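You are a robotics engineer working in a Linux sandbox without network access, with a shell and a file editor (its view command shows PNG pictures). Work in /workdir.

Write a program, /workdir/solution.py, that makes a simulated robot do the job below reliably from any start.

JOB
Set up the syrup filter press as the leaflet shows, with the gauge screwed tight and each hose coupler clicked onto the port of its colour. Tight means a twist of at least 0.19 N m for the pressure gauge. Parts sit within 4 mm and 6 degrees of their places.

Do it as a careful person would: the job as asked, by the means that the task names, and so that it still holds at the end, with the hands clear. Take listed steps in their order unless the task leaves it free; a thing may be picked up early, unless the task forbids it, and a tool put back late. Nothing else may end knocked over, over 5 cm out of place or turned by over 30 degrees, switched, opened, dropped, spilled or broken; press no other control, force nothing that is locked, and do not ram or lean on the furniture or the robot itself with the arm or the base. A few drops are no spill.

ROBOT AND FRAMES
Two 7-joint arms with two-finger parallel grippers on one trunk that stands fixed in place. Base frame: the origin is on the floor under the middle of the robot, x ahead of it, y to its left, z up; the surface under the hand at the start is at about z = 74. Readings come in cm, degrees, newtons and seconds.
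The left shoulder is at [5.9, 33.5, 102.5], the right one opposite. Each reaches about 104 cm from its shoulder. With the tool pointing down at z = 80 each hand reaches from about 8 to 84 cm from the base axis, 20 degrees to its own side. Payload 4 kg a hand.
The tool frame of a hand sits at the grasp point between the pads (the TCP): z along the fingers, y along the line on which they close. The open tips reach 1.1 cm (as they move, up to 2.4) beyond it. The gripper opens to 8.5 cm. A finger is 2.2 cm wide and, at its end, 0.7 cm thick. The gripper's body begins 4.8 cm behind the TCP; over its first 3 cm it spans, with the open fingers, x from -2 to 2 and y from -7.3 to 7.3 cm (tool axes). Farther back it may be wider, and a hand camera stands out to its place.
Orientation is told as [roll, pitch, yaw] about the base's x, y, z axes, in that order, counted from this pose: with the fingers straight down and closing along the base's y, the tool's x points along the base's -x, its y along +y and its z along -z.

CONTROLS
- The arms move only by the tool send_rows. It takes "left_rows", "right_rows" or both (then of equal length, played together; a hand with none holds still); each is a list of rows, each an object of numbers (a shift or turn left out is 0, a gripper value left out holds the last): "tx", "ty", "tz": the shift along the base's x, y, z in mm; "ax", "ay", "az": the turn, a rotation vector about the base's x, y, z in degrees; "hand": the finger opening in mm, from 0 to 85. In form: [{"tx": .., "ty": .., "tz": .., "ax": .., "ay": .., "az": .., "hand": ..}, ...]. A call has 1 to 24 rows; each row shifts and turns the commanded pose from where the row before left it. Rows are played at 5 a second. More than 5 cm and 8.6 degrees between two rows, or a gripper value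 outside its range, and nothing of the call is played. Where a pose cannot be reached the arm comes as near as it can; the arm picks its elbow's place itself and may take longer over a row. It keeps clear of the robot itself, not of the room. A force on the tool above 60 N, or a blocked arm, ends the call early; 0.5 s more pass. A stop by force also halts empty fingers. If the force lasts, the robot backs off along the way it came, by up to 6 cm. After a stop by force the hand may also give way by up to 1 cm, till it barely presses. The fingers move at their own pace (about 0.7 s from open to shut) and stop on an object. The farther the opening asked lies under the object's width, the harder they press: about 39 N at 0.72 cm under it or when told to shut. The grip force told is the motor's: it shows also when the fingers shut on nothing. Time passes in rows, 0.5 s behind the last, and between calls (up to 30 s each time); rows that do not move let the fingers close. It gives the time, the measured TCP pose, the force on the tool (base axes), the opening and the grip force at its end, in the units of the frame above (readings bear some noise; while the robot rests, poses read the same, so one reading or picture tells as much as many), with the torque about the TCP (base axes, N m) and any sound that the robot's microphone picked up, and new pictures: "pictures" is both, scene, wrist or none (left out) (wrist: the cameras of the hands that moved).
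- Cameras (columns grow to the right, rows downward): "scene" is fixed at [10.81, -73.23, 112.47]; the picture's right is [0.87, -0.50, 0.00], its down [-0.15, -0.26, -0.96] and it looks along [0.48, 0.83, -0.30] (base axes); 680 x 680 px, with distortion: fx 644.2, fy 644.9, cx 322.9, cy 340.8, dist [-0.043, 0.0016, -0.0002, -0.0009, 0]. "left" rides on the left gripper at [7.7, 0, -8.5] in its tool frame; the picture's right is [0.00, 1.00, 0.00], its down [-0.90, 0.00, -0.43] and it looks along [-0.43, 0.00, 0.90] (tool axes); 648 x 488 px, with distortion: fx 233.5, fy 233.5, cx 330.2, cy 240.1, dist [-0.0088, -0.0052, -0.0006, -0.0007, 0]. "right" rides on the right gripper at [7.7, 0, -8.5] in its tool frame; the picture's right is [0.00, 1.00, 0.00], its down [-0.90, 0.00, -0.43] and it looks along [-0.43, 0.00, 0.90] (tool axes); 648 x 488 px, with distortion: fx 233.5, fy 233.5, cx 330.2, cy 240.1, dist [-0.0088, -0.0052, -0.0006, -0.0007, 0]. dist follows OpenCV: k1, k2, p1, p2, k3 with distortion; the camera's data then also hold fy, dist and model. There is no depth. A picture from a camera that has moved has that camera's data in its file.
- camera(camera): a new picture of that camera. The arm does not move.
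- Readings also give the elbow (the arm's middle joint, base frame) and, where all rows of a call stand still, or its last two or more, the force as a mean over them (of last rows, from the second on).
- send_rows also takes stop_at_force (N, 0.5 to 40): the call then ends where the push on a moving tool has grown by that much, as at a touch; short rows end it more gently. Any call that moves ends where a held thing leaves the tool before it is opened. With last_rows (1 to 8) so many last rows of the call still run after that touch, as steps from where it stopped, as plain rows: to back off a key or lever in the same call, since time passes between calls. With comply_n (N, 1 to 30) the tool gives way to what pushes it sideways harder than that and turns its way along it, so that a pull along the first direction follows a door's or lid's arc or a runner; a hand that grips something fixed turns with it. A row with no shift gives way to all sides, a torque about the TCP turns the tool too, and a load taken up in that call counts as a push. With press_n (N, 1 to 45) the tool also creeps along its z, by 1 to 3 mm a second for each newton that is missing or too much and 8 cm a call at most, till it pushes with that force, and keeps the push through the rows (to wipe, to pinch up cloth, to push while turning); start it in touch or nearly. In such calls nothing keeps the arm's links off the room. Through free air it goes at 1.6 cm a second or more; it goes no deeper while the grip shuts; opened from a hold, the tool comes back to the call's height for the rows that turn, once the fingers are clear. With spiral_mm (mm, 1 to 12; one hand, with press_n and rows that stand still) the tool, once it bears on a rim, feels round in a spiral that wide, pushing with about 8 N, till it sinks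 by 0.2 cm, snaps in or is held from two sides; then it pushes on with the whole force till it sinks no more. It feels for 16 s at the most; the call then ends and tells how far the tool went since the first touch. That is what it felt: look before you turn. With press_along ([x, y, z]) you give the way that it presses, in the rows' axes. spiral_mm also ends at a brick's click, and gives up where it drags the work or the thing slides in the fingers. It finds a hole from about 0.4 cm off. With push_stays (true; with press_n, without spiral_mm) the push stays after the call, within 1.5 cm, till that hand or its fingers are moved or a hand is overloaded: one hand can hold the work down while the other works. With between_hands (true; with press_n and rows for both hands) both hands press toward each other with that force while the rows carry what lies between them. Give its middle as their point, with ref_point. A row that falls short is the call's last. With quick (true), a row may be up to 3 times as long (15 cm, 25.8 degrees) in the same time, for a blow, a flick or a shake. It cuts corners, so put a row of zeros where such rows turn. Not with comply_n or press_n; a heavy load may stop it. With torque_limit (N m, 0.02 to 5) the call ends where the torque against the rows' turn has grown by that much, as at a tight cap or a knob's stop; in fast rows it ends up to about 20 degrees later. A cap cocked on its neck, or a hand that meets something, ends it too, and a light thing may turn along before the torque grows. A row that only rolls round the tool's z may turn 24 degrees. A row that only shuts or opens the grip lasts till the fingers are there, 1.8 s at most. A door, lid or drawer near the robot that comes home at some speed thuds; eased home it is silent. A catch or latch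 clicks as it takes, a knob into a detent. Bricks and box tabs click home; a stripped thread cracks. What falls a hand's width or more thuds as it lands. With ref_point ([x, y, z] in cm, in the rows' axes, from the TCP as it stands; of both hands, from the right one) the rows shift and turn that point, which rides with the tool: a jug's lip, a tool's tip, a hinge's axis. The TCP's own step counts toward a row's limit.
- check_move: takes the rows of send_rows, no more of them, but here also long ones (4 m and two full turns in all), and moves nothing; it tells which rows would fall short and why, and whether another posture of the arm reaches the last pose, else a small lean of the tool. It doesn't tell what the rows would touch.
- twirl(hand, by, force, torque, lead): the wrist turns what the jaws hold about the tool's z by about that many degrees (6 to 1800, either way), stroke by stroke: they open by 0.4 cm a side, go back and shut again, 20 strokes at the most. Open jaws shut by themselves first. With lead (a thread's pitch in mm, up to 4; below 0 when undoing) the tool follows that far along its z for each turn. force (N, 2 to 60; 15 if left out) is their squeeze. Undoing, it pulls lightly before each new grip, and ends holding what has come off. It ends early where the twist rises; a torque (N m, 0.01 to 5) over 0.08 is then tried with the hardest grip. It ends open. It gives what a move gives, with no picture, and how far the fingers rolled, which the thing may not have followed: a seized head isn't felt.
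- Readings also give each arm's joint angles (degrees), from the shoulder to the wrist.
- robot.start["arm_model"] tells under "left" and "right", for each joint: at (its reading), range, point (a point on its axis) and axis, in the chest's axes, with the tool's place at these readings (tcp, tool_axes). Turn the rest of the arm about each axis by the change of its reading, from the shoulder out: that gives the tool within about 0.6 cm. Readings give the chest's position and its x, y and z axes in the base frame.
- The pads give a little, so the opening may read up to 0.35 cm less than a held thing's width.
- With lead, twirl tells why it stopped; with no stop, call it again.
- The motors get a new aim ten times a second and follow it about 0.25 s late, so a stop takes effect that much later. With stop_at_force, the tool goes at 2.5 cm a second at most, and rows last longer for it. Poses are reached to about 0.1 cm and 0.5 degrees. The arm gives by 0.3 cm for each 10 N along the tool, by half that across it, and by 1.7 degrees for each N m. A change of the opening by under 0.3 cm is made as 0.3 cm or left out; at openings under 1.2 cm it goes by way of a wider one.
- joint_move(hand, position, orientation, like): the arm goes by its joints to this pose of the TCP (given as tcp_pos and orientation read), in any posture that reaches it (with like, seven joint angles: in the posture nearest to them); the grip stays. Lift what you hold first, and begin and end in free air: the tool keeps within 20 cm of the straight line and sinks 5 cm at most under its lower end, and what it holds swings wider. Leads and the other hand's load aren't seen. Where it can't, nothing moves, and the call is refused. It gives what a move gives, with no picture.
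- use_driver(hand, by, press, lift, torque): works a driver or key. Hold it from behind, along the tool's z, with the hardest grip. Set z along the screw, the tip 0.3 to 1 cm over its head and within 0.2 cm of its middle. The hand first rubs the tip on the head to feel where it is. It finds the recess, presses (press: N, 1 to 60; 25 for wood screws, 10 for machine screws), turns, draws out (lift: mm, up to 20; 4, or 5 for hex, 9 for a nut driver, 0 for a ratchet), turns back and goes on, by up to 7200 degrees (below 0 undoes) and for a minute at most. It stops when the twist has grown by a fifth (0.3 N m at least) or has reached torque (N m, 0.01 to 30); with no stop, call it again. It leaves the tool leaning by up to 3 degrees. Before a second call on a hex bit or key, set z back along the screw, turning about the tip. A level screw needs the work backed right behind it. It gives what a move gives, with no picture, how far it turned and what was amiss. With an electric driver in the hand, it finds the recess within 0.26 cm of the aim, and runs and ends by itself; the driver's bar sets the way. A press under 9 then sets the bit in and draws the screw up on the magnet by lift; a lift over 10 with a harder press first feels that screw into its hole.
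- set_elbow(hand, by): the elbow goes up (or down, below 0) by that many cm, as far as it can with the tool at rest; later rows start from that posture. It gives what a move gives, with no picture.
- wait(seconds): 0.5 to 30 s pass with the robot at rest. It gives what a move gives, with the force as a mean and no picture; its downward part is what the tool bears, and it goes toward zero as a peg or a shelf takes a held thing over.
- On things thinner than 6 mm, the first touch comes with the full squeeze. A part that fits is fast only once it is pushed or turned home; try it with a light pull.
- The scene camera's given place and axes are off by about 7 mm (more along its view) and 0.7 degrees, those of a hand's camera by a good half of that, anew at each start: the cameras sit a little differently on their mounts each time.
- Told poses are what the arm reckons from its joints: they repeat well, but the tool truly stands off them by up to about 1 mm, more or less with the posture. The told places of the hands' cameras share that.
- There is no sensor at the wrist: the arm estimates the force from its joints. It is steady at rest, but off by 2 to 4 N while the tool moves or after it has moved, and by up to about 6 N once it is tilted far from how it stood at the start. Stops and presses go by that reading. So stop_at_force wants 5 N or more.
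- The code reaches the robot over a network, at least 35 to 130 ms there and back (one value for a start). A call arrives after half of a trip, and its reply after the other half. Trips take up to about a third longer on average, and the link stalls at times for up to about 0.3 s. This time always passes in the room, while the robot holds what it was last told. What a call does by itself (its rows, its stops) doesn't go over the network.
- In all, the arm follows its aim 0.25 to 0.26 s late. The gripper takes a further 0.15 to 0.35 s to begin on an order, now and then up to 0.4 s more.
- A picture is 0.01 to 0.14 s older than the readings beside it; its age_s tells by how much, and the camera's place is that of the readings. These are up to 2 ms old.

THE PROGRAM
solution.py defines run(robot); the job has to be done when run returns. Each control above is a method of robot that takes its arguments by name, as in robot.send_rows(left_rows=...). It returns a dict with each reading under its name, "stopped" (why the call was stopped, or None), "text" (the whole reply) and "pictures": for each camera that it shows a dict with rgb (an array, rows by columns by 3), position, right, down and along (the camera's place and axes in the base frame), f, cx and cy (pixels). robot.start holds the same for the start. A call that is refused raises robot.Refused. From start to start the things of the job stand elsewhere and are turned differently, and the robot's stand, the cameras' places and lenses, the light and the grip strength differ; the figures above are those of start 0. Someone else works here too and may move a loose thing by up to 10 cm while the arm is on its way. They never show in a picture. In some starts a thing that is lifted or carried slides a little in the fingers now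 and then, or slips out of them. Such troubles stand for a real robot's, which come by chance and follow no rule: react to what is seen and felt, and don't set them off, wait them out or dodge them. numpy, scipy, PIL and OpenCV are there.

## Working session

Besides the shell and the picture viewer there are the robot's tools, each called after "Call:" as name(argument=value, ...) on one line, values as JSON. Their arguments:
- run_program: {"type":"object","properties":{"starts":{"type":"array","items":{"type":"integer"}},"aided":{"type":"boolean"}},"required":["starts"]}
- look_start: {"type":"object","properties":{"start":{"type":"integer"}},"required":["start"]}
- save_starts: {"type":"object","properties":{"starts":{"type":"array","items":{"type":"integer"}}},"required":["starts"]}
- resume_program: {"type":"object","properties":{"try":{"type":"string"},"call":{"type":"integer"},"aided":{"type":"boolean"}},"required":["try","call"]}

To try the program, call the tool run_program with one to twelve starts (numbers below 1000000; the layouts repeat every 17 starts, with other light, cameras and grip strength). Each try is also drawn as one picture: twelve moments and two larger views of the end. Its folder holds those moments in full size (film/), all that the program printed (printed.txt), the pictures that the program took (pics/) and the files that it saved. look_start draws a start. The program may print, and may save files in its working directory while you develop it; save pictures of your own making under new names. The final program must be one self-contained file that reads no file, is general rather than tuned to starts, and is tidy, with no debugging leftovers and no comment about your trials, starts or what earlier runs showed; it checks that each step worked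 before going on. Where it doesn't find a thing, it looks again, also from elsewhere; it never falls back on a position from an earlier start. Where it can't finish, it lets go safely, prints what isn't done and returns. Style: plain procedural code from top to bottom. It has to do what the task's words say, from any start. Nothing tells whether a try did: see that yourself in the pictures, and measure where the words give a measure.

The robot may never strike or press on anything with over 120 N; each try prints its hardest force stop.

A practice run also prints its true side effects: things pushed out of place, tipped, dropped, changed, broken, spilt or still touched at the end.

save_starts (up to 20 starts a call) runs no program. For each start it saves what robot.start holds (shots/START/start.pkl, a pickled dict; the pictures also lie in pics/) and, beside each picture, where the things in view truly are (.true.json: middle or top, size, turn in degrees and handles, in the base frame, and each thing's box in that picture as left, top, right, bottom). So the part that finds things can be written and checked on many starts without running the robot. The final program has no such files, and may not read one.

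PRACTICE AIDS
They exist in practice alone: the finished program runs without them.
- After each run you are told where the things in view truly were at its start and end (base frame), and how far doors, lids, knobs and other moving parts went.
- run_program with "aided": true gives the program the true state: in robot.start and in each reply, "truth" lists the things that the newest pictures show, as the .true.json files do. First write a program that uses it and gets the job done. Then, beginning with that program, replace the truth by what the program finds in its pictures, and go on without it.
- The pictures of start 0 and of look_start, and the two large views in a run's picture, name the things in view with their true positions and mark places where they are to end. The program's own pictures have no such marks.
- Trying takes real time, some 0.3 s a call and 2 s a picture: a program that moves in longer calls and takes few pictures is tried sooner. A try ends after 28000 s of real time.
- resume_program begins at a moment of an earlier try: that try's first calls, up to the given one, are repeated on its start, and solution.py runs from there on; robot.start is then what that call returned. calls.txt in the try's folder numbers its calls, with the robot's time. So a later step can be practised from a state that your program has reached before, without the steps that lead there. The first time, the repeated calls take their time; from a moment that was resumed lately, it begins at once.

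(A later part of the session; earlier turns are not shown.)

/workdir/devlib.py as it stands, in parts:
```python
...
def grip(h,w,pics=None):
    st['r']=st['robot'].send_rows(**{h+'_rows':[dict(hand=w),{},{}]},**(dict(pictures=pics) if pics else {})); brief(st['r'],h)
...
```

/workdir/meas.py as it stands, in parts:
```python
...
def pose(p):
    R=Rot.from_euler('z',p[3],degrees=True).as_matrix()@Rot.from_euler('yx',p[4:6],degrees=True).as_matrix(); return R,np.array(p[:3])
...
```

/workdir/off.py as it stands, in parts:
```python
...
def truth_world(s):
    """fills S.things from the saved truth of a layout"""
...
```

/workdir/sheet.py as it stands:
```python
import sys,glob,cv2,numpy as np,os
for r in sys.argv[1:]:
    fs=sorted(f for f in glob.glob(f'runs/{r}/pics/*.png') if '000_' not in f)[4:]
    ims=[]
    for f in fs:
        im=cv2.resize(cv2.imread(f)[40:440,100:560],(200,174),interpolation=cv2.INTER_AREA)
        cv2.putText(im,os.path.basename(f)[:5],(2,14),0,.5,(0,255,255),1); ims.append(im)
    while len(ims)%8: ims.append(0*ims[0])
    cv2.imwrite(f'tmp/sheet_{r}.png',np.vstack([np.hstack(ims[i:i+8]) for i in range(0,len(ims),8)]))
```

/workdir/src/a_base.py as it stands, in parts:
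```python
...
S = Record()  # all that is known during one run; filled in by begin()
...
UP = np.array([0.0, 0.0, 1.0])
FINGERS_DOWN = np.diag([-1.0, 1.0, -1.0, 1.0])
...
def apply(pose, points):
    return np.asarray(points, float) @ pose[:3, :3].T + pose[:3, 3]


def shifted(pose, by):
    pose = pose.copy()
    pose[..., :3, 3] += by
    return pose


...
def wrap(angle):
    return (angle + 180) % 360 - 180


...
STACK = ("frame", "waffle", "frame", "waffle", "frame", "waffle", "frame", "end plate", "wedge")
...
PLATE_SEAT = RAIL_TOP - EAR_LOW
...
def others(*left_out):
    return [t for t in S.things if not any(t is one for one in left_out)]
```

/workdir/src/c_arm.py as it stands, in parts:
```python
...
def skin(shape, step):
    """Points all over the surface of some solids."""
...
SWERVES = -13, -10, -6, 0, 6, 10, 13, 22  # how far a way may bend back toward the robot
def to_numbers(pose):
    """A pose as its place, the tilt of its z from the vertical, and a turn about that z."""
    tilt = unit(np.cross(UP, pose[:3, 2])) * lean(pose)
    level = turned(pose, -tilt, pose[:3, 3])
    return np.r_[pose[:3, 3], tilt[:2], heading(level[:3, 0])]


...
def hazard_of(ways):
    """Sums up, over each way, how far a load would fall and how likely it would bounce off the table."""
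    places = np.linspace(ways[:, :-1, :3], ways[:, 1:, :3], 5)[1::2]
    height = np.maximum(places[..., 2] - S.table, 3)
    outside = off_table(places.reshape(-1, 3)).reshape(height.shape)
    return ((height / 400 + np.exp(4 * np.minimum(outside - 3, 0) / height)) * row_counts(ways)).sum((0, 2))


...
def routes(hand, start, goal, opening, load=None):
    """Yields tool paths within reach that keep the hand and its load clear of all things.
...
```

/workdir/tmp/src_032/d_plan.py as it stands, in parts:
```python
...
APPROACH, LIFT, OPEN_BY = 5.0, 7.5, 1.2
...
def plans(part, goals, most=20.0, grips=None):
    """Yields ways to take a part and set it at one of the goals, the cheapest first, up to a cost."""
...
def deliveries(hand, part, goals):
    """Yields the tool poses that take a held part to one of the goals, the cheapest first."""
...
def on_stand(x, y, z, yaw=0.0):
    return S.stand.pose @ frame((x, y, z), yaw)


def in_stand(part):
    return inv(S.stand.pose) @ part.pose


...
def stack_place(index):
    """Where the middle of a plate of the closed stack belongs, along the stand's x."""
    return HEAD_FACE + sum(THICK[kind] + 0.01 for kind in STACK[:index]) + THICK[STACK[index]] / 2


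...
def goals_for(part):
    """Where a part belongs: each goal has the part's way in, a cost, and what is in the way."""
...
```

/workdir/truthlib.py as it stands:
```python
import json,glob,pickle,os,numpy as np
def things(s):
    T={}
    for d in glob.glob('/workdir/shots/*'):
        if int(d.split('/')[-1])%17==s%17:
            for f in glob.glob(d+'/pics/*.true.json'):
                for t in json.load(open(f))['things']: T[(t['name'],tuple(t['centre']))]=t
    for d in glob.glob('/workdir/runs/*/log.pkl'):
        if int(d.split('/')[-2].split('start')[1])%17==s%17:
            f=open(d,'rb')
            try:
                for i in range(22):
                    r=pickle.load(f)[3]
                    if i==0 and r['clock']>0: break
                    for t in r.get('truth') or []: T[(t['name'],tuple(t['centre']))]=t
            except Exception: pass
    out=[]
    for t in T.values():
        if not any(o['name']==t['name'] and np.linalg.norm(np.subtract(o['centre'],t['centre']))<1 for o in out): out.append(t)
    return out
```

```bash
cd /workdir && cat src/d_plan.py
```

```text
# ---------------------------------------------------------------- choosing a grip
# A grip has the tool's pose in the part's frame, the part's width there, the opening to come with,
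# the holds (width and tool pose) in which the part may settle, the room it may lack, and a cost.

APPROACH, LIFT, OPEN_BY = 5.0, 7.5, 1.2
DIRECT = 2.0  # a way that costs more is worse than laying the part down and gripping it anew
ANYWHERE_ELSE = 12.0  # the cost of a rest from which the part will have to be laid down once more


def side_grips(base, extra, width, half, heights, floors, overhangs, most_tilt, breadth=None):
    """Grips across a width, along the y of a base frame; the more of the face lies under the pads, the cheaper.

    The face reaches half to either side and over some heights. The pads end at a floor
    height and overhang the edge of the face that is farther from the hand.
    """
    breadth = breadth or half
    face = np.array(list(product(np.linspace(-breadth, breadth, 15), [0], np.linspace(*heights, 25))))
    for tilt, floor, overhang in product(span(most_tilt, 10), floors, overhangs):
        sine, cosine = np.sin(np.radians(min(abs(tilt), 90))), np.cos(np.radians(tilt))
        for side in {np.sign(tilt) or 1, np.sign(tilt) or -1}:
            tips = frame((side * (1.1 * abs(cosine) - half - overhang), 0, floor + 1.1 * sine), 0, tilt)
            x, _, z = apply(inv(tips), face).T
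            covered = (abs(x) < 1.1) & (z > 0) & (z < 3.7)
            area = covered.mean() * 2 * breadth * np.ptp(heights)
            if area > 0.9:
                cost = extra + 1.2 / area + 0.3 * abs(x[covered].mean()) + ((tilt - 10) / 130) ** 2
                tool = backed(base @ tips @ FINGERS_DOWN, tip_reach(width))
                yield Record(tool=tool, width=width, opening=width + OPEN_BY, holds=[(width, tool)], slack=0, cost=cost)


@lru_cache(None)
def grips_on(kind):
    """The tool poses, in a part's frame, by which it is best held."""
    if kind in THICK:
        floors = (EAR_TOP + 0.3, TALL["frame"] + 0.25, TALL["waffle"] + 0.25)
        tab = (EAR_TOP, TALL[kind]), floors, (-0.25, 0.25, 0.75, 1.25, 1.75), 90
        return [*side_grips(frame(), 0, TAB_WIDTH, THICK[kind] / 2, *tab),
                *side_grips(frame(yaw=90), 0.4, THICK[kind], TAB_WIDTH / 2, *tab)]
    if kind in COUPLERS:
        return [*side_grips(frame(), 0, 2 * COUPLER_RADIUS, COUPLER_RADIUS, (0, 2.4), (0.3,), (-0.25, -0.8), 140, 0.5)]
    return [*side_grips(frame(), 0, GAUGE_WIDTH, 0.85, (1.35, 3.0), (0.6, 1.1), (0.25, 0.5, 0.8), 150, 0.5)]


def rim_grips(kind):
    """Yields grips on the ears, sides and foot of a plate, and on a frame's bars, for when its tab is out of reach."""
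    half, ear = THICK[kind] / 2, frame((0, 0, (EAR_LOW + EAR_TOP) / 2), roll=-90)
    yield from side_grips(ear, 1, EAR_TOP - EAR_LOW, half, (5.45, 7.2), (5.7,), (-0.25, 0.25, 0.75), 90)
    upper, lower = [(5.45, 6.3, -90), (7.2, 8.75, -90), (4.5, EAR_TOP, 0)], [(5.45, 2, -90), (0, 0, 180), (4, 0, 180)]
    for y, z, roll in upper + lower * (kind != "wedge"):
        rim = frame((0, y, z), roll=roll) @ frame(yaw=90)
        yield from side_grips(rim, 1, THICK[kind], 1.5, (-2.5, 0), (-2.5,), (0,), 50)
    bars = [(4.83, 4.6, 0, 1.25), (0, 0.65, 90, 1.3), (2.8, 8.15, 90, 2.5)] * (kind == "frame")
    for (y, z, yaw, width), pitch in product(bars, (90, -90)):
        face = frame((0, y, z), pitch=pitch) @ frame(yaw=yaw)
        yield from side_grips(face, 0.8, width, 1.1, (-half, half), (0.3 - half,), (0,), 40)


def site_frame(part, middle, across):
    """A frame at a point of a part, with its y along a direction in the part and its z upward."""
    pose, along = frame(middle), unit(np.cross(across, part.pose[2, :3] + 1e-6))
    pose[:3, :3] = np.column_stack([along, across, np.cross(along, across)])
    return pose


def level_across(part, askew=0):
    """The level direction in a part that crosses its z squarely, or askew by an angle."""
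    up = part.pose[2, :3]
    return Rotation.from_rotvec(askew * up, degrees=True).apply(unit(np.cross(up, UP) + (1e-6, 0, 0)))


def pinch_sites(part):
    """Yields where a lying part can be pinched, how wide it is there, and what of it is in the way."""
    sites = []
    if part.kind in THICK:
        sites += [((0, 0, TALL[part.kind] - 0.7), np.array([0, 1, 0]), TAB_WIDTH, np.s_[:1])]
        sites += [((0, y, (EAR_LOW + EAR_TOP) / 2), UP, EAR_TOP - EAR_LOW, np.s_[1:]) for y in (-6.8, 6.8)]
    if part.kind in COUPLERS:
        sites += [(4.3 * UP, level_across(part), BARB_WIDTH, np.s_[:2])]
    if part.kind in FITTINGS:
        for askew in range(-60, 91, 30):
            taken = 1 if part.kind in COUPLERS and abs(askew) < 45 else len(part.solids)
            points, across = skin(part.solids[:taken], 0.2), level_across(part, askew)
            reach = points @ across
            ends = [points[abs(reach - end) < 0.05].mean(0) for end in (reach.min(), reach.max())]
            sites.append((np.mean(ends, 0), across, np.ptp(reach), np.s_[taken:]))
    for middle, across, width, rest in sites:
        yield Record(pose=site_frame(part, middle, across), width=width,
                     round=part.kind in FITTINGS and abs(across[2]) < 0.1,
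                     rest=[Record(pose=part.pose, solids=part.solids[rest])])


def pinch_pose(site, flip, yaw, roll, tilt, along, aside, depth):
    tips = site.pose @ frame(yaw=yaw, roll=roll) @ frame((along, 0, 0), pitch=tilt) @ frame((0, aside, -depth), flip)
    return backed(tips @ FINGERS_DOWN, tip_reach(site.width))


def pinches(part):
    """Yields the roomiest finger tip grips on a part that lies in a corner."""
    def room_and_cost(trials):
        keys = with_retreat(way_down_to(part.pose) @ [[pinch_pose(site, flip, *trial)] for trial in trials])
        room = np.min([clearance(hand, keys[:, key], site.width + gap, world)
                       for key, gap in ((1, 0), (1, 0.9), (2, 0.9), (3, 0.9))], 0)
        return room, (3.0 - 4 * np.minimum(room, 0.3) + abs(trials) @ (0.01, 0, 0, 0.3, 1, -1)
                      + 20 * np.maximum(strain(hand, keys).max(1) - 0.9, 0))

    for site, hand, flip in product(pinch_sites(part), HANDS, (0, 180)):
        world, most_roll = surroundings(part, added=site.rest), 50 if site.round else 15
        bounds = (-12, 12), (-most_roll, most_roll), (-60, 60), (-0.6, 0.6), (-0.3, 0.3), (0.3, 0.9)
        best = differential_evolution(lambda trials: room_and_cost(trials.T)[1], bounds, maxiter=20, popsize=8,
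                                      seed=S.random, polish=False, updating="deferred", vectorized=True).x
        (room,), (cost,) = room_and_cost(best[None])
        slack, settled = max(0.1 - room, 0), pinch_pose(site, flip, *best * (0, site.round, 1, 1, 0, 1))
        holds = [(site.width, settled)]
        if part.kind in COUPLERS:
            squared = site_frame(part, 1.2 * UP, level_across(part)) @ inv(site.pose) @ settled
            holds.append((2 * COUPLER_RADIUS, squared))
        if slack < 0.6:
            yield Record(tool=pinch_pose(site, flip, *best), width=site.width, opening=site.width + 0.9,
                         holds=holds, slack=slack, cost=cost + 30 * slack * part.snags)


def symmetries(kind):
    return np.array([frame(yaw=yaw) for yaw in range(0, 360, 180 if kind in THICK else 15)])


def effort(hand, tools, slack=0.0):
    """The cost of the hardest among some tool poses (last axis); infinite out of reach."""
    most = strain(hand, tools).max(-1)
    return np.where(most <= 1 + slack / 2, 0.7 * most ** 2, np.inf)


def way_down_to(pose):
    return np.array([shifted(pose, LIFT * UP), pose])


def with_retreat(tools):
    """Adds the poses by which the open hand leaves the last of some tool poses."""
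    last = tools[..., -1:, :, :]
    return np.concatenate([tools, backed(last, APPROACH / 2), backed(last, APPROACH)], -3)


def unobstructed(hand, options, costs, width, opening, world, slack):
    """Which rows of tool poses are within reach and, but for some slack, touch nothing."""
    left = np.flatnonzero(np.isfinite(costs))
    for keys, gap in ((np.s_[-3:-2], width), (np.s_[-3:], opening), (np.s_[:-3], width)):
        if len(left):
            spare = clearance(hand, options[left, keys].reshape(-1, 4, 4), gap, world)
            left = left[spare.reshape(len(left), -1).min(1) >= -slack]
    return left


def plans(part, goals, most=20.0, grips=None):
    """Yields ways to take a part and set it at one of the goals, the cheapest first, up to a cost."""
    world, turns, grips = surroundings(part), symmetries(part.kind), grips or grips_on(part.kind)
    tools = np.array([grip.tool for grip in grips])[:, None, None]
    ways = [way_down_to(part.pose)] + [goal.way for goal in goals]
    keys = [with_retreat(way @ turns[:, None] @ tools) for way in ways]
    efforts = {hand: [effort(hand, options) for options in keys] for hand in HANDS}
    queue = [(grip.cost + goal.cost + efforts[hand][0][g].min() + efforts[hand][n][g].min(), hand, g, n, ())
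             for hand, (g, grip), (n, goal) in product(HANDS, enumerate(grips), enumerate(goals, 1))]

    @lru_cache(None)
    def free(hand, g, n):
        return unobstructed(hand, keys[n][g], efforts[hand][n][g], grips[g].width, grips[g].opening,
                            goals[n - 1].world if n else world, grips[g].slack)

    heapify(queue)
    while queue and queue[0][0] < most:
        cost, hand, g, n, checked = heappop(queue)
        grip, goal = grips[g], goals[n - 1]
        if checked:
            yield Record(hand=hand, grip=grip, tool=turns[checked[0]] @ grip.tool, goal=goal, cost=cost)
        elif len(free(hand, g, 0)) and len(free(hand, g, n)):
            firsts, lasts = free(hand, g, 0), free(hand, g, n)
            swing = (posture(hand, keys[0][g][firsts, 0]).joints[:, None]
                     - posture(hand, keys[n][g][lasts, 0]).joints)
            total = efforts[hand][0][g][firsts, None] + efforts[hand][n][g][lasts] + norm(swing, axis=2) / 1000
            heappush(queue, (grip.cost + goal.cost + total.min(), hand, g, n, (firsts[total.min(1).argmin()],)))


def cheapest(part, goals, most):
    return next((plan.cost for plan in plans(part, goals, most)), np.inf)


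def deliveries(hand, part, goals):
    """Yields the tool poses that take a held part to one of the goals, the cheapest first."""
    now, width = tool_pose(hand), opening_of(hand)
    grips = symmetries(part.kind)[:, None] @ inv(part.pose) @ now
    for slack in (0.1, 0.25, 0.45):
        found = []
        for goal in goals:
            keys = with_retreat(goal.way @ grips)
            swing = norm(posture(hand, keys[:, 0]).joints - posture(hand, now).joints, axis=1)
            costs = goal.cost + effort(hand, keys, slack) + np.sqrt(swing) / 25
            found += [(costs[n], keys[n, :-2])
                      for n in unobstructed(hand, keys, costs, width, width + OPEN_BY, goal.world, slack)]
        for _, tools in sorted(found, key=lambda one: one[0])[:2]:
            yield tools


def on_stand(x, y, z, yaw=0.0):
    return S.stand.pose @ frame((x, y, z), yaw)


def in_stand(part):
    return inv(S.stand.pose) @ part.pose


def along_rails(plate):
    return apply(in_stand(plate), (0, 0, EAR_LOW))[0]


def stack_end():
    """Where the plates that hang in the stand end, along its x."""
    return max([HEAD_FACE] + [along_rails(plate) + THICK[plate.kind] / 2 for plate in S.stack])


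def stack_place(index):
    """Where the middle of a plate of the closed stack belongs, along the stand's x."""
    return HEAD_FACE + sum(THICK[kind] + 0.01 for kind in STACK[:index]) + THICK[STACK[index]] / 2


def pushed_stack(face):
    """The plates in the stand as they will be when pushed as far as a face."""
    pushed = []
    for plate in S.stack[::-1]:
        excess = max(along_rails(plate) + THICK[plate.kind] / 2 - face, 0)
        pushed.insert(0, thing(plate.kind, shifted(plate.pose, -excess * S.stand.pose[:3, 0])))
        face -= THICK[plate.kind]
    return pushed


def plate_goal(part, gap):
    """Down behind the stack and along the rails: home, or short of it by a gap, to be gripped anew."""
    half = THICK[part.kind] / 2
    end = stack_end() + gap + half if gap else stack_place(len(S.stack))
    entry = end if gap else min(stack_end() + half + 0.7, (stack_end() + TAIL_FACE) / 2)
    top = PLATE_SEAT + max([EAR_TOP] + [TALL[plate.kind] for plate in S.stack]) + 2.0
    corners = (entry, top), (entry, PLATE_SEAT + 0.25), (end, PLATE_SEAT + 0.25), (end, PLATE_SEAT)
    cost = 0 if not gap else 1.0 + 0.1 * gap if end + half + 0.5 < TAIL_FACE else np.inf
    return Record(way=np.array([on_stand(x, 0, z) for x, z in corners]), cost=cost,
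                  world=surroundings(part, *S.stack, added=pushed_stack(end - half)))


def port_pose(kind, height):
    return on_stand(PORT_X, PORT_Y if COLOUR[kind] == "green" else -PORT_Y, height)


def goals_for(part):
    """Where a part belongs: each goal has the part's way in, a cost, and what is in the way."""
    if part.kind in THICK:
        return [plate_goal(part, gap) for gap in (0, 2.2, 4.0)]
    if part.kind in COUPLERS:
        way = [port_pose(part.kind, PORT_TOP + 2), port_pose(part.kind, PORT_SEAT)]
    else:
        way = [on_stand(PORT_X, 0, z, yaw) for z, yaw in
               ((PIPE_TOP + 2, 0), (PIPE_SEAT, -30), (PIPE_SEAT, 30), (PIPE_SEAT, 0))]
    return [Record(way=np.array(way), cost=0, world=surroundings(part))]


def seat_of(part):
    return goals_for(part)[0].way[-1]


def free_spots(part, count):
    """Roomy places on the table, well away from its edges."""
    spots = S.stand.pose[:3, 3] + level_shifts(44, 1)
    outside, near = off_table(spots), (S.stand.pose[:3, 3] + part.pose[:3, 3]) / 2
    merit = (distance(gather(others(part)), spots + 3 * UP, 9.0) - 0.04 * norm(spots - near, axis=1)
             - np.where(outside < 0, 0.3 * np.maximum(outside + 4, 0), np.inf))
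    for _ in range(count):
        best = spots[merit.argmax()]
        merit[norm(spots - best, axis=1) < 10] = -np.inf
        yield best


def grounded(kind, turn):
    """The pose of a part, so turned, that rests on the origin."""
    points = apply(turn, skin(solids(kind), 0.5))
    return shifted(turn, -np.r_[points[:, :2].mean(0), points[:, 2].min()])


def resting_poses(kind, spot):
    """The ways in which a part can be left at a spot of the table."""
    turns = [frame()] * (kind == "gauge") + [frame(yaw=yaw, pitch=90) for yaw in range(0, 360, 30)]
    return [shifted(grounded(kind, turn), spot) for turn in turns]


def rest_goal(part, pose, cost=0.0):
    return Record(way=way_down_to(shifted(pose, 0.1 * UP)), cost=cost, world=surroundings(part))


def layovers(part, most):
    """Goals at which a part can be left to be gripped anew, each with the cost of bringing it on from there."""
    found, present, goals = [], part.pose, goals_for(part)
    rolls = (0, SIDEWAYS, -SIDEWAYS) if part.kind in THICK else ()
    groups = [(-0.2, [part.slot @ grounded(part.kind, frame(roll=roll)) for roll in rolls])]
    groups += [(0.8, resting_poses(part.kind, spot)) for spot in free_spots(part, 5)]
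    for room, poses in groups:
        for part.pose in poses if sum(goal.cost < ANYWHERE_ELSE - 2 for goal in found) < 8 else ():
            if room_for(gather(others(part)), part.pose[None], skin(part.solids, 1.0))[0] > room:
                upright = [goal for goal in found if lean(goal.way[-1]) < 80]
                onward = min(cheapest(part, goals, most), 0.5 + cheapest(part, upright, 2 * most))
                far = 0.02 * norm(difference(present, part.pose)[0])
                found.append(rest_goal(part, part.pose, min(onward + far, ANYWHERE_ELSE - far)))
    part.pose = present
    return found
```

```bash
cd /workdir && cat off.py | head -60; ls runs | tail -60 | tr '\n' ' '; cat tmp/inject.py
```

```text
"""offline helpers: load the sources, logs; draw"""
import glob, pickle, time, sys, os
src=''.join(open(f).read() for f in sorted(glob.glob('/workdir/src/*.py')))
open('/workdir/tmp/_all.py','w').write(src)
exec(compile(src,'/workdir/tmp/_all.py','exec'),globals())
np.set_printoptions(precision=2,suppress=True,linewidth=200)
from sheet import sheet
import truthlib
def load(d):
    out=[]
    if not os.path.exists(d+'/log.pkl'): d=glob.glob(f'/workdir/runs/{d}')[0]
    with open(d+'/log.pkl','rb') as f:
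        while True:
            try: e=pickle.load(f)
            except Exception: break
            r=e[3]
            for c,p in (r.get('pictures') or {}).items(): p['rgb']=cv2.imdecode(p['rgb'],1)[:,:,::-1]
            out.append(e)
    return out
class Fake:
    Refused=Exception
    def __init__(s,start): s.start=start
def draw(view,items=None,scale=2,crop=None):
    im=cv2.resize(view.rgb.astype(np.uint8)[:,:,::-1],None,fx=scale,fy=scale,interpolation=cv2.INTER_CUBIC).copy()
    items=S.things if items is None else items
    for it in items:
        world=gather(others(it)+[it,view.gripper])
        try: _,at,_=seen_edges(view,it,world,sample_step(it)/1.5)
        except ValueError: continue
        for u,v in (at+0.5)*scale-0.5: cv2.circle(im,(int(round(u*8)),int(round(v*8))),5,(255,0,255),-1,cv2.LINE_AA,3)
    if crop is not None:
        c=(pixels(projection(view),np.array([crop[0]]))[0]*scale).astype(int); h=crop[1]
        im=cv2.copyMakeBorder(im,h,h,h,h,0); c=np.clip(c,0,[im.shape[1]-2*h,im.shape[0]-2*h]); im=im[c[1]:c[1]+2*h,c[0]:c[0]+2*h]
    return im
def truth_world(s):
    """fills S.things from the saved truth of a layout"""
    begin(Fake(pickle.load(open(f'/workdir/shots/{s%17}/start.pkl','rb'))))
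    T=truthlib.things(s); nc=0
    st=[t for t in T if 'stand' in t['name']][0]
    S.stand=thing('stand',frame((*st['centre'][:2],74),st['yaw'])); S.things.append(S.stand)
    lf=[t for t in T if 'leaflet' in t['name']] or [dict(centre=[st['centre'][0]+25.5,st['centre'][1]],yaw=-90)]
    base=frame((*lf[0]['centre'][:2],74),lf[0]['yaw']+90)@frame((-9.63,0,0))
    S.things+=[thing('plinth',base),thing('leaflet',base@LEAFLET_ON_PLINTH)]
    for t in T:
        c=t['centre']
        if t['name'] in ('end plate','closing wedge'):
            rack='frame rack' if t['name']=='end plate' else 'waffle rack'; P=frame((*c[:2],74),t['yaw'])@frame((10 if rack=='frame rack' else -7.5,0,0))
            S.things.append(thing(rack.replace('rack','holder'),P))
            S.things+=[thing(k,P@frame(sl)) for sl,k in zip(slots(rack),RACKS[rack])]
        if 'gauge' in t['name']: S.things.append(thing('gauge',frame((*c[:2],74))))
        if 'coupler' in t['name']:
            S.things.append(thing(COUPLERS[nc],frame((*c[:2],75.14),t['yaw'])@frame((-2.3,0,0),0,90))); nc+=1
def restore(st):
    S.things=[thing(k,p.copy()) for k,p in st['things']]; S.mount=dict(st['mount'])
    if S.things: S.stand=S.things[0]
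def views_of(L):
    """(index in log, view) for each camera call"""
    out=[]; last=L[0][3]
    for i,(n,name,k,r,st) in enumerate(L):
        if name=='camera' and k['camera']!='scene': out.append((i,make_view(k['camera'],{**last,'pictures':r['pictures']})))
027_start87 027_start88 027_start89 027_start90 027_start91 027_start92 027_start93 027_start94 027_start95 028_start100 028_start101 028_start102 028_start103 028_start104 028_start106 028_start107 028_start108 028_start96 028_start97 028_start98 028_start99 029_start102 029_start109 029_start110 029_start111 029_start112 029_start113 029_start114 029_start115 029_start116 029_start96 030_start96 031_start102 032_start102 033_start105 033_start117 033_start118 033_start119 033_start120 033_start121 033_start122 033_start123 033_start124 033_start125 033_start48 033_start83 034_start118 035_start126 035_start127 035_start128 035_start129 035_start130 035_start131 035_start132 035_start133 035_start134 035_start135 035_start136 035_start137 036_start133 

import sys as _sys
_call = call
DROPS = Record(random=None)
def call(name, **k):
    """opens the fingers on the way, to practise finding a fallen part"""
    f = _sys._getframe(3); hand = 'left' if 'left_rows' in k else 'right'
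    if DROPS.random is None: DROPS.random = np.random.default_rng(int(np.asarray(S.robot.start['pictures']['left']['rgb']).sum()))
    load = f.f_locals.get('load') if f.f_code.co_name == 'travel' else None
    if name == 'send_rows' and load is not None and len(k[hand + '_rows']) > 5 and not getattr(load, 'dropped', 0) and DROPS.random.random() < (0.1 if load.kind in THICK else 0.45 if load.kind == 'gauge' else 0.15):
        rows = [dict(r) for r in k[hand + '_rows']]; at = int(DROPS.random.integers(2, len(rows) - 2)); load.dropped = 1
        rows[at]['hand'] = 10 * opening_of(hand) + 8
        _call(name, **{hand + '_rows': rows[:at + 3]})
        _call(name, **{hand + '_rows': [{'hand': 0.0}, {}]})
        print('DROPPED', load.kind, at, len(rows), S.reply[hand + '_tcp_pos'])
        S.reply = {**S.reply, 'stopped': 'the held thing left the tool'}; S.events.add(SLIPPED)
        return S.reply
    return _call(name, **k)
```

```bash
cd /workdir && mv sheet.py contact.py && ls __pycache__ | grep sheet; ls tmp/*.py | head -30; grep -l "from sheet import" *.py | tr '\n' ' '
cat > sheet.py <<'E'
import cv2, numpy as np
def sheet(ims, name, cols=3):
    ims = list(ims)
    while len(ims) % cols: ims.append(0 * ims[0])
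    cv2.imwrite(name, np.vstack([np.hstack(ims[i:i + cols]) for i in range(0, len(ims), cols)]))
E
cat > t_low.py <<'E'
from off import *
import off
old=detours
def new(start, goal, rider):
    first, last = to_numbers(start @ rider), to_numbers(goal @ rider)
    turn, top, ways = wrap(last[5] - first[5]), max(first[2], last[2]), {}
    heights = [0, top, top + 3] + [S.table + h for h in (22, 28, 34, 40) if S.table + h > top + 4]
    for whole, height, back_one, back_two, upright, (midway, climb) in product(
            (turn, turn - np.copysign(360, turn)), heights, SWERVES, SWERVES, (0, 1), ((0,1),(0.5,1),(0.5,2),(0.25,2))):
        corners = first + np.outer((0, 0, midway, 1, 1), np.r_[last[:5] - first[:5], whole])
        corners[climb:4, 2] = np.maximum(corners[climb:4, 2], height)
        corners[1:4, 0] -= (0 if midway else back_one, back_one, back_two)
        corners[1:4, 3:5] *= 1 - upright
        ways[corners.round().tobytes()] = corners
    return np.array(list(ways.values()))
tot=[]
for s in range(int(sys.argv[1]),17,2):
    truth_world(s)
    corners = np.vstack([apply(t.pose, skin(t.solids, 30)) for t in S.things]); S.ground = cv2.convexHull(corners[:, :2].astype(np.float32))
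    off.gap_to_other_arm=lambda hand,tools: np.full(len(tools),50.)
    acc=[]
    for kind in STACK:
        part=min([t for t in others(*S.stack) if t.kind == kind], key=lambda t: norm(in_stand(t)[:3, 3]))
        plan=next(plans(part,goals_for(part)),None)
        if plan:
            part.pose=shifted(part.pose,LIFT*UP); now=part.pose@plan.tool
            off.tool_pose=lambda h,r=None: now; off.opening_of=lambda h: plan.grip.width
            tools=next(deliveries(plan.hand,part,goals_for(part))); row=[]
            for d in (old,new):
                off.detours=d; t0=time.process_time()
                r=next(routes(plan.hand,now,tools[0],plan.grip.width,part),None)
                if r is None: row+=[np.nan]*4; continue
                p=(r@inv(now)@part.pose)[:,:3,3]
                row+=[hazard_of(np.array([[to_numbers(x@FINGERS_DOWN)*[1,1,1,0,0,0] for x in r]]))[0],(p[:,2]-74).mean(),len(r),time.process_time()-t0]
            acc.append(row)
        part.pose=on_stand(stack_place(len(S.stack)),0,PLATE_SEAT); S.stack.append(part)
    print(s,np.nanmean(acc,0),flush=True); tot+=acc
print('all',np.nanmean(tot,0))
E
(timeout 550 ./py t_low.py 0 > tmp/low0.txt 2>&1 & timeout 550 ./py t_low.py 1 > tmp/low1.txt 2>&1; wait); cat tmp/low0.txt tmp/low1.txt
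```

```text
tmp/_all.py
tmp/a.py
tmp/chk.py
tmp/collect_q.py
tmp/elbow_test.py
tmp/exp.py
tmp/exp_drop.py
tmp/exp_gauge.py
tmp/exp_spiral.py
tmp/final_033.py
tmp/ik.py
tmp/inject.py
tmp/main.py
tmp/state.py
tmp/survey.py
tmp/t1.py
tmp/t_pad.py
tmp/t_track.py
m1.py m3.py off.py 0 [11.39 15.7  22.78  0.41  9.67 15.35 20.56  0.67]
2 [10.87 16.48 24.56  0.34  8.29 15.48 21.56  0.46]
4 [12.9  17.33 29.22  0.27 10.06 16.83 26.44  0.39]
6 [ 9.52 16.39 25.78  0.25  6.6  15.68 22.78  0.24]
8 [ 9.49 16.11 23.89  0.31  8.32 15.26 21.56  0.5 ]
10 [ 5.68 14.73 21.78  0.13  4.34 14.08 20.56  0.15]
12 [15.07 18.38 32.    0.33 11.74 17.4  27.67  0.51]
14 [ 9.13 15.93 26.56  0.29  7.54 15.53 24.22  0.43]
16 [ 9.4  17.24 26.33  0.25  6.17 15.71 23.    0.24]
all [10.38 16.48 25.88  0.29  8.08 15.7  23.15  0.4 ]
1 [ 6.8  16.19 24.11  0.17  4.89 15.2  21.22  0.18]
3 [ 7.88 15.78 24.44  0.16  5.92 15.46 22.    0.19]
5 [14.6  16.73 25.89  0.46 11.26 16.09 23.56  0.66]
7 [12.13 14.61 23.44  0.3   9.83 14.38 22.    0.43]
9 [ 8.52 16.33 27.67  0.29  6.57 15.11 24.67  0.34]
11 [ 9.39 18.2  27.22  0.43  6.24 17.15 24.89  0.42]
13 [ 7.51 15.53 22.78  0.2   6.05 14.87 20.89  0.28]
15 [ 6.88 17.22 24.56  0.26  5.08 16.21 21.67  0.28]
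all [ 9.21 16.32 25.01  0.28  6.98 15.56 22.61  0.35]
```

```bash
cd /workdir && python - <<'E'
import glob,cv2,numpy as np,os
def sheet(rs,name):
    rows=[]
    for r in rs:
        fs=sorted(f for f in glob.glob(f'runs/035_start{r}/pics/*.png') if '000_' not in f)[4:]
        ims=[]
        for f in fs:
            im=cv2.resize(cv2.imread(f)[70:430,130:530],(130,117),interpolation=cv2.INTER_AREA)
            cv2.putText(im,f'{r}:'+os.path.basename(f)[:3],(2,12),0,.42,(0,255,255),1); ims.append(im)
        while len(ims)%15: ims.append(0*ims[0])
        rows+=[np.hstack(ims[i:i+15]) for i in range(0,len(ims),15)]
    cv2.imwrite(name,np.vstack(rows))
sheet((126,128,131),'tmp/sheetA.png'); sheet((129,130,134,135),'tmp/sheetB.png')
E
cmp solution.py runs/035_start137/solution.py && echo "solution.py is the tested file"
```

```text
solution.py is the tested file
```

View /workdir/tmp/sheetA.png

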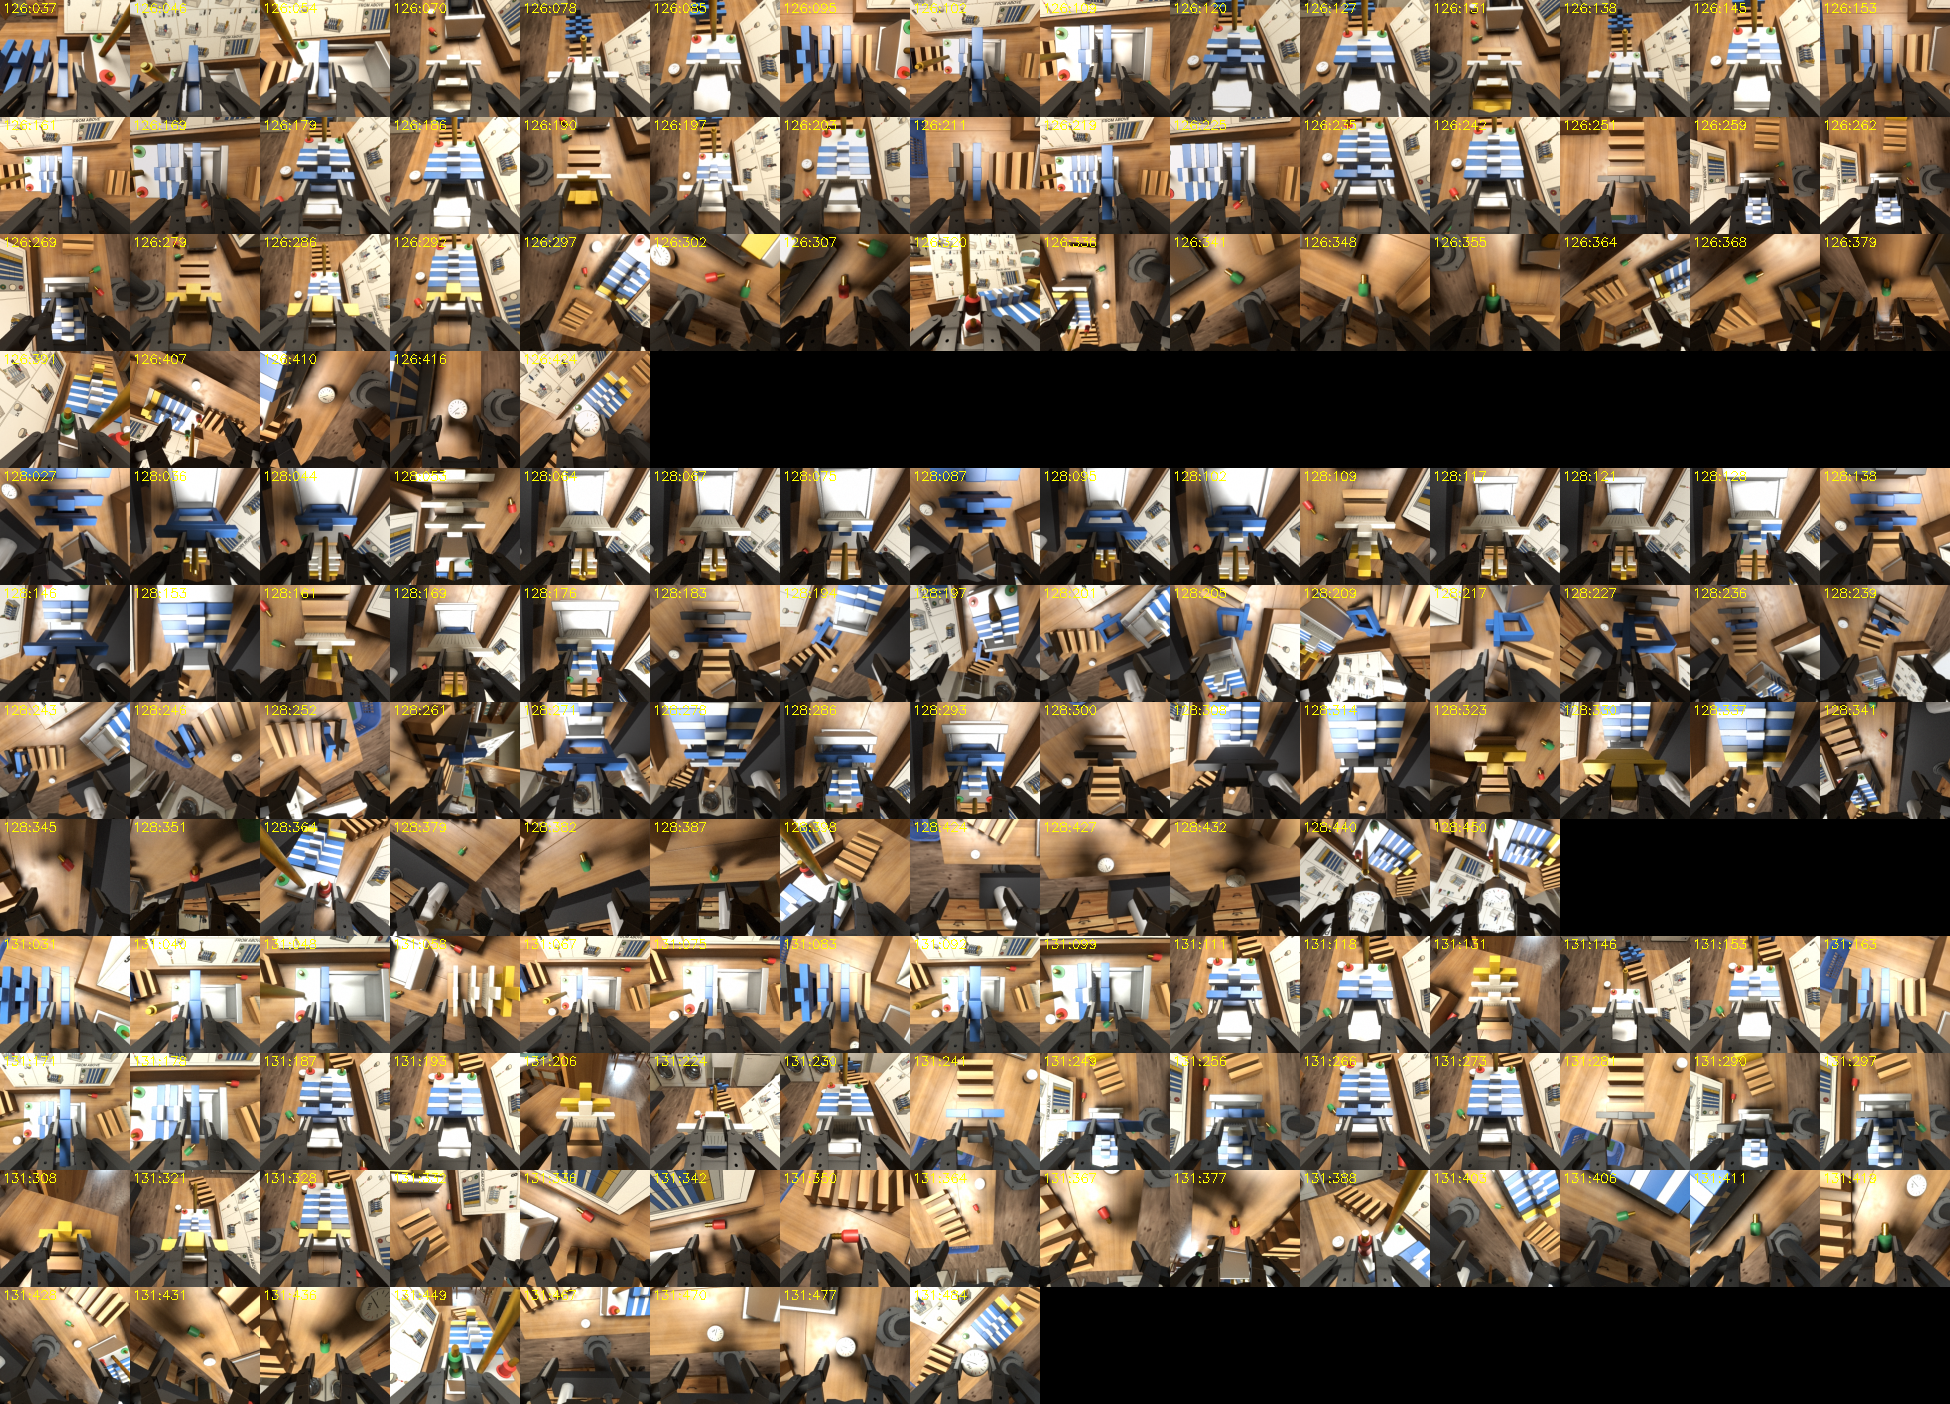

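View /workdir/tmp/sheetB.png

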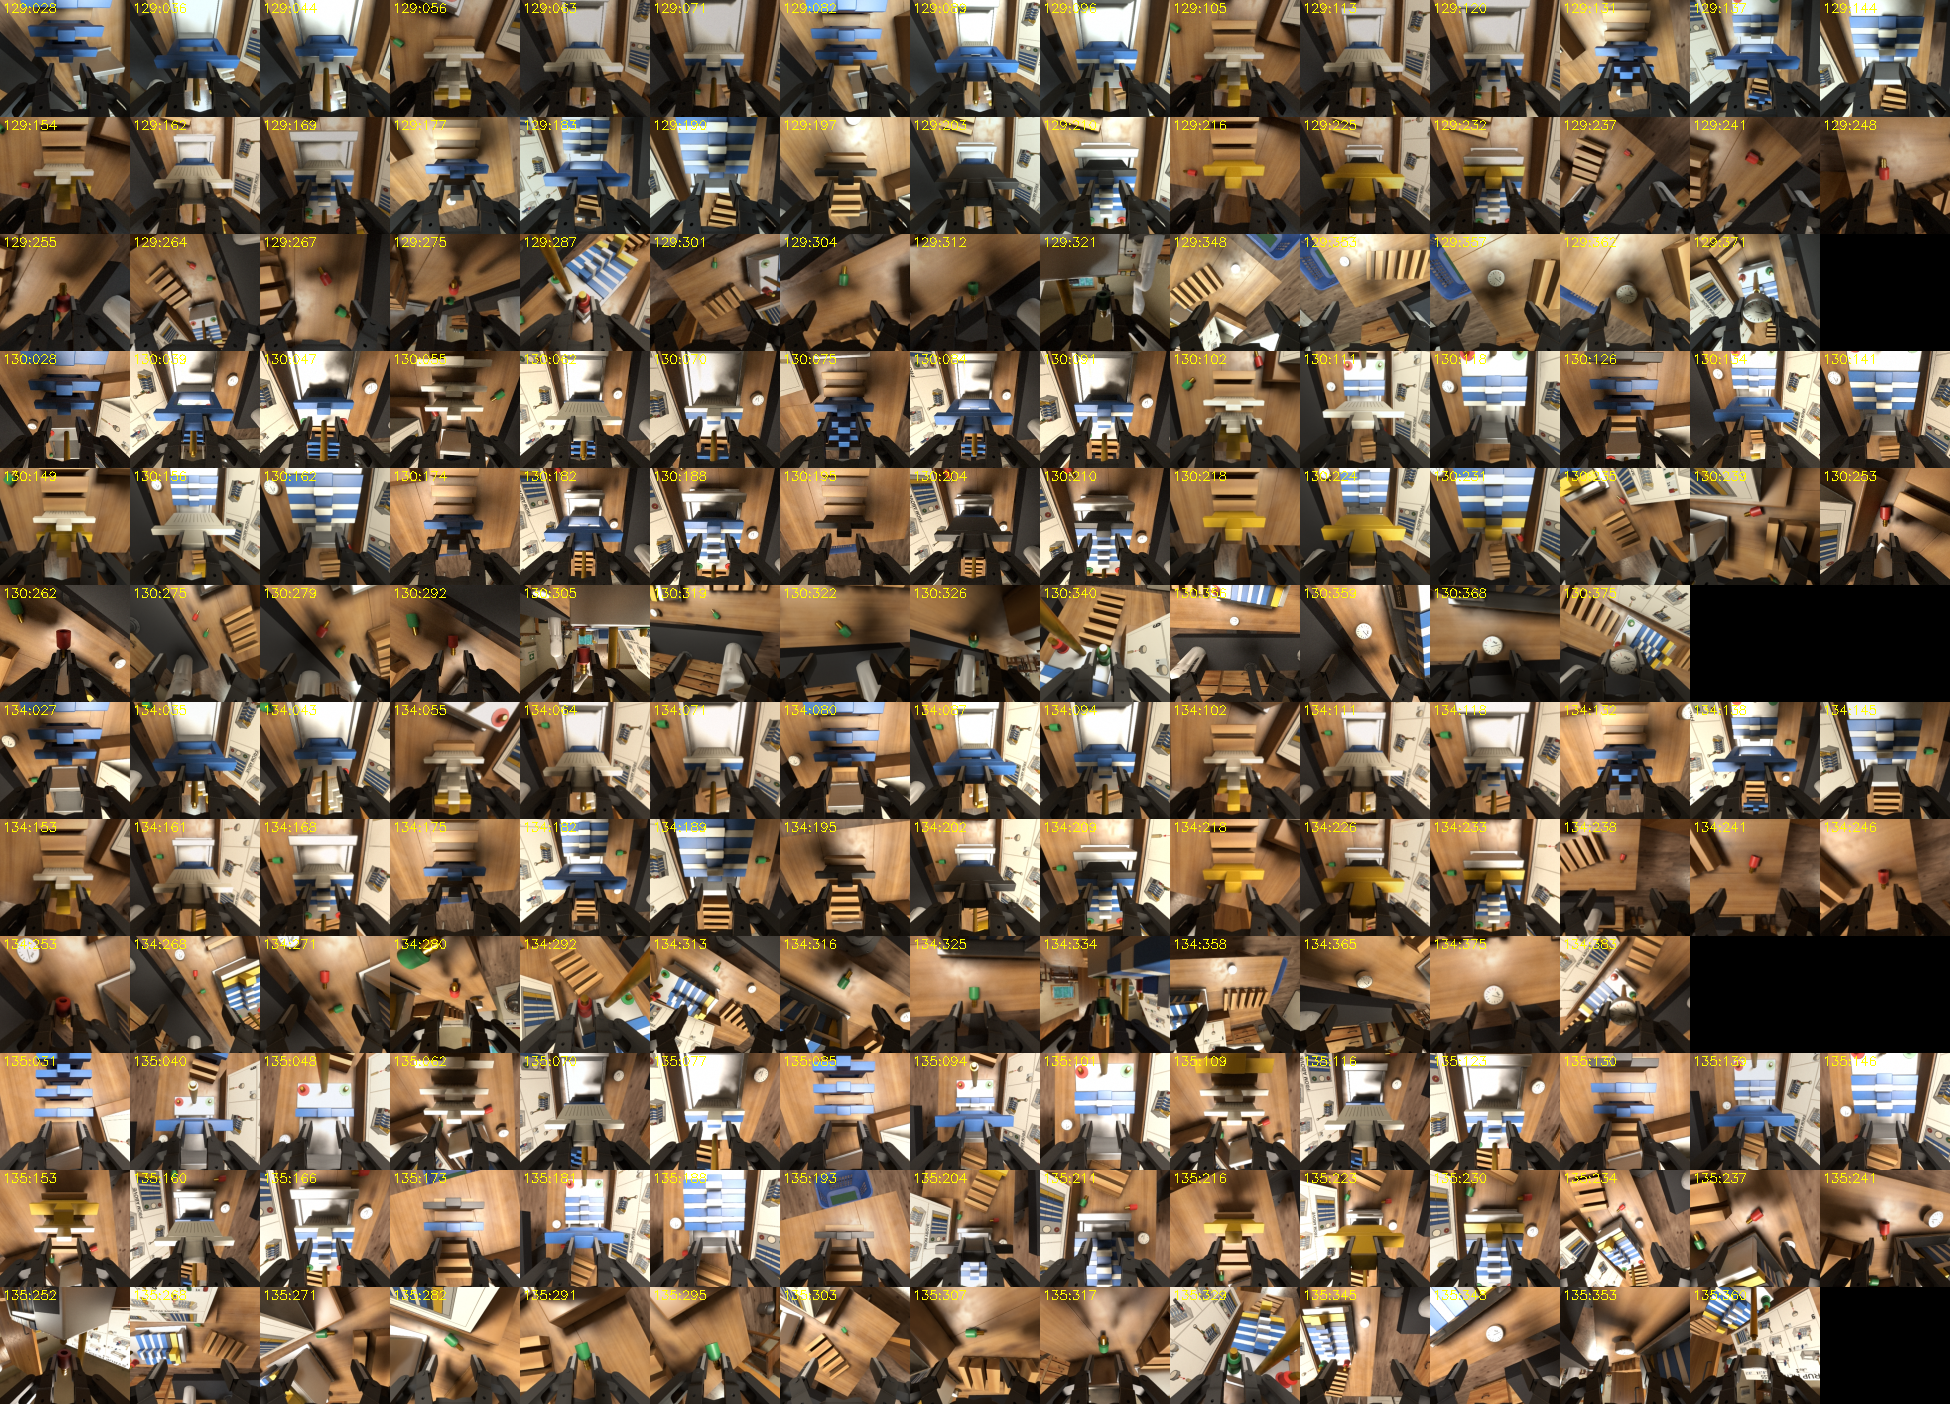

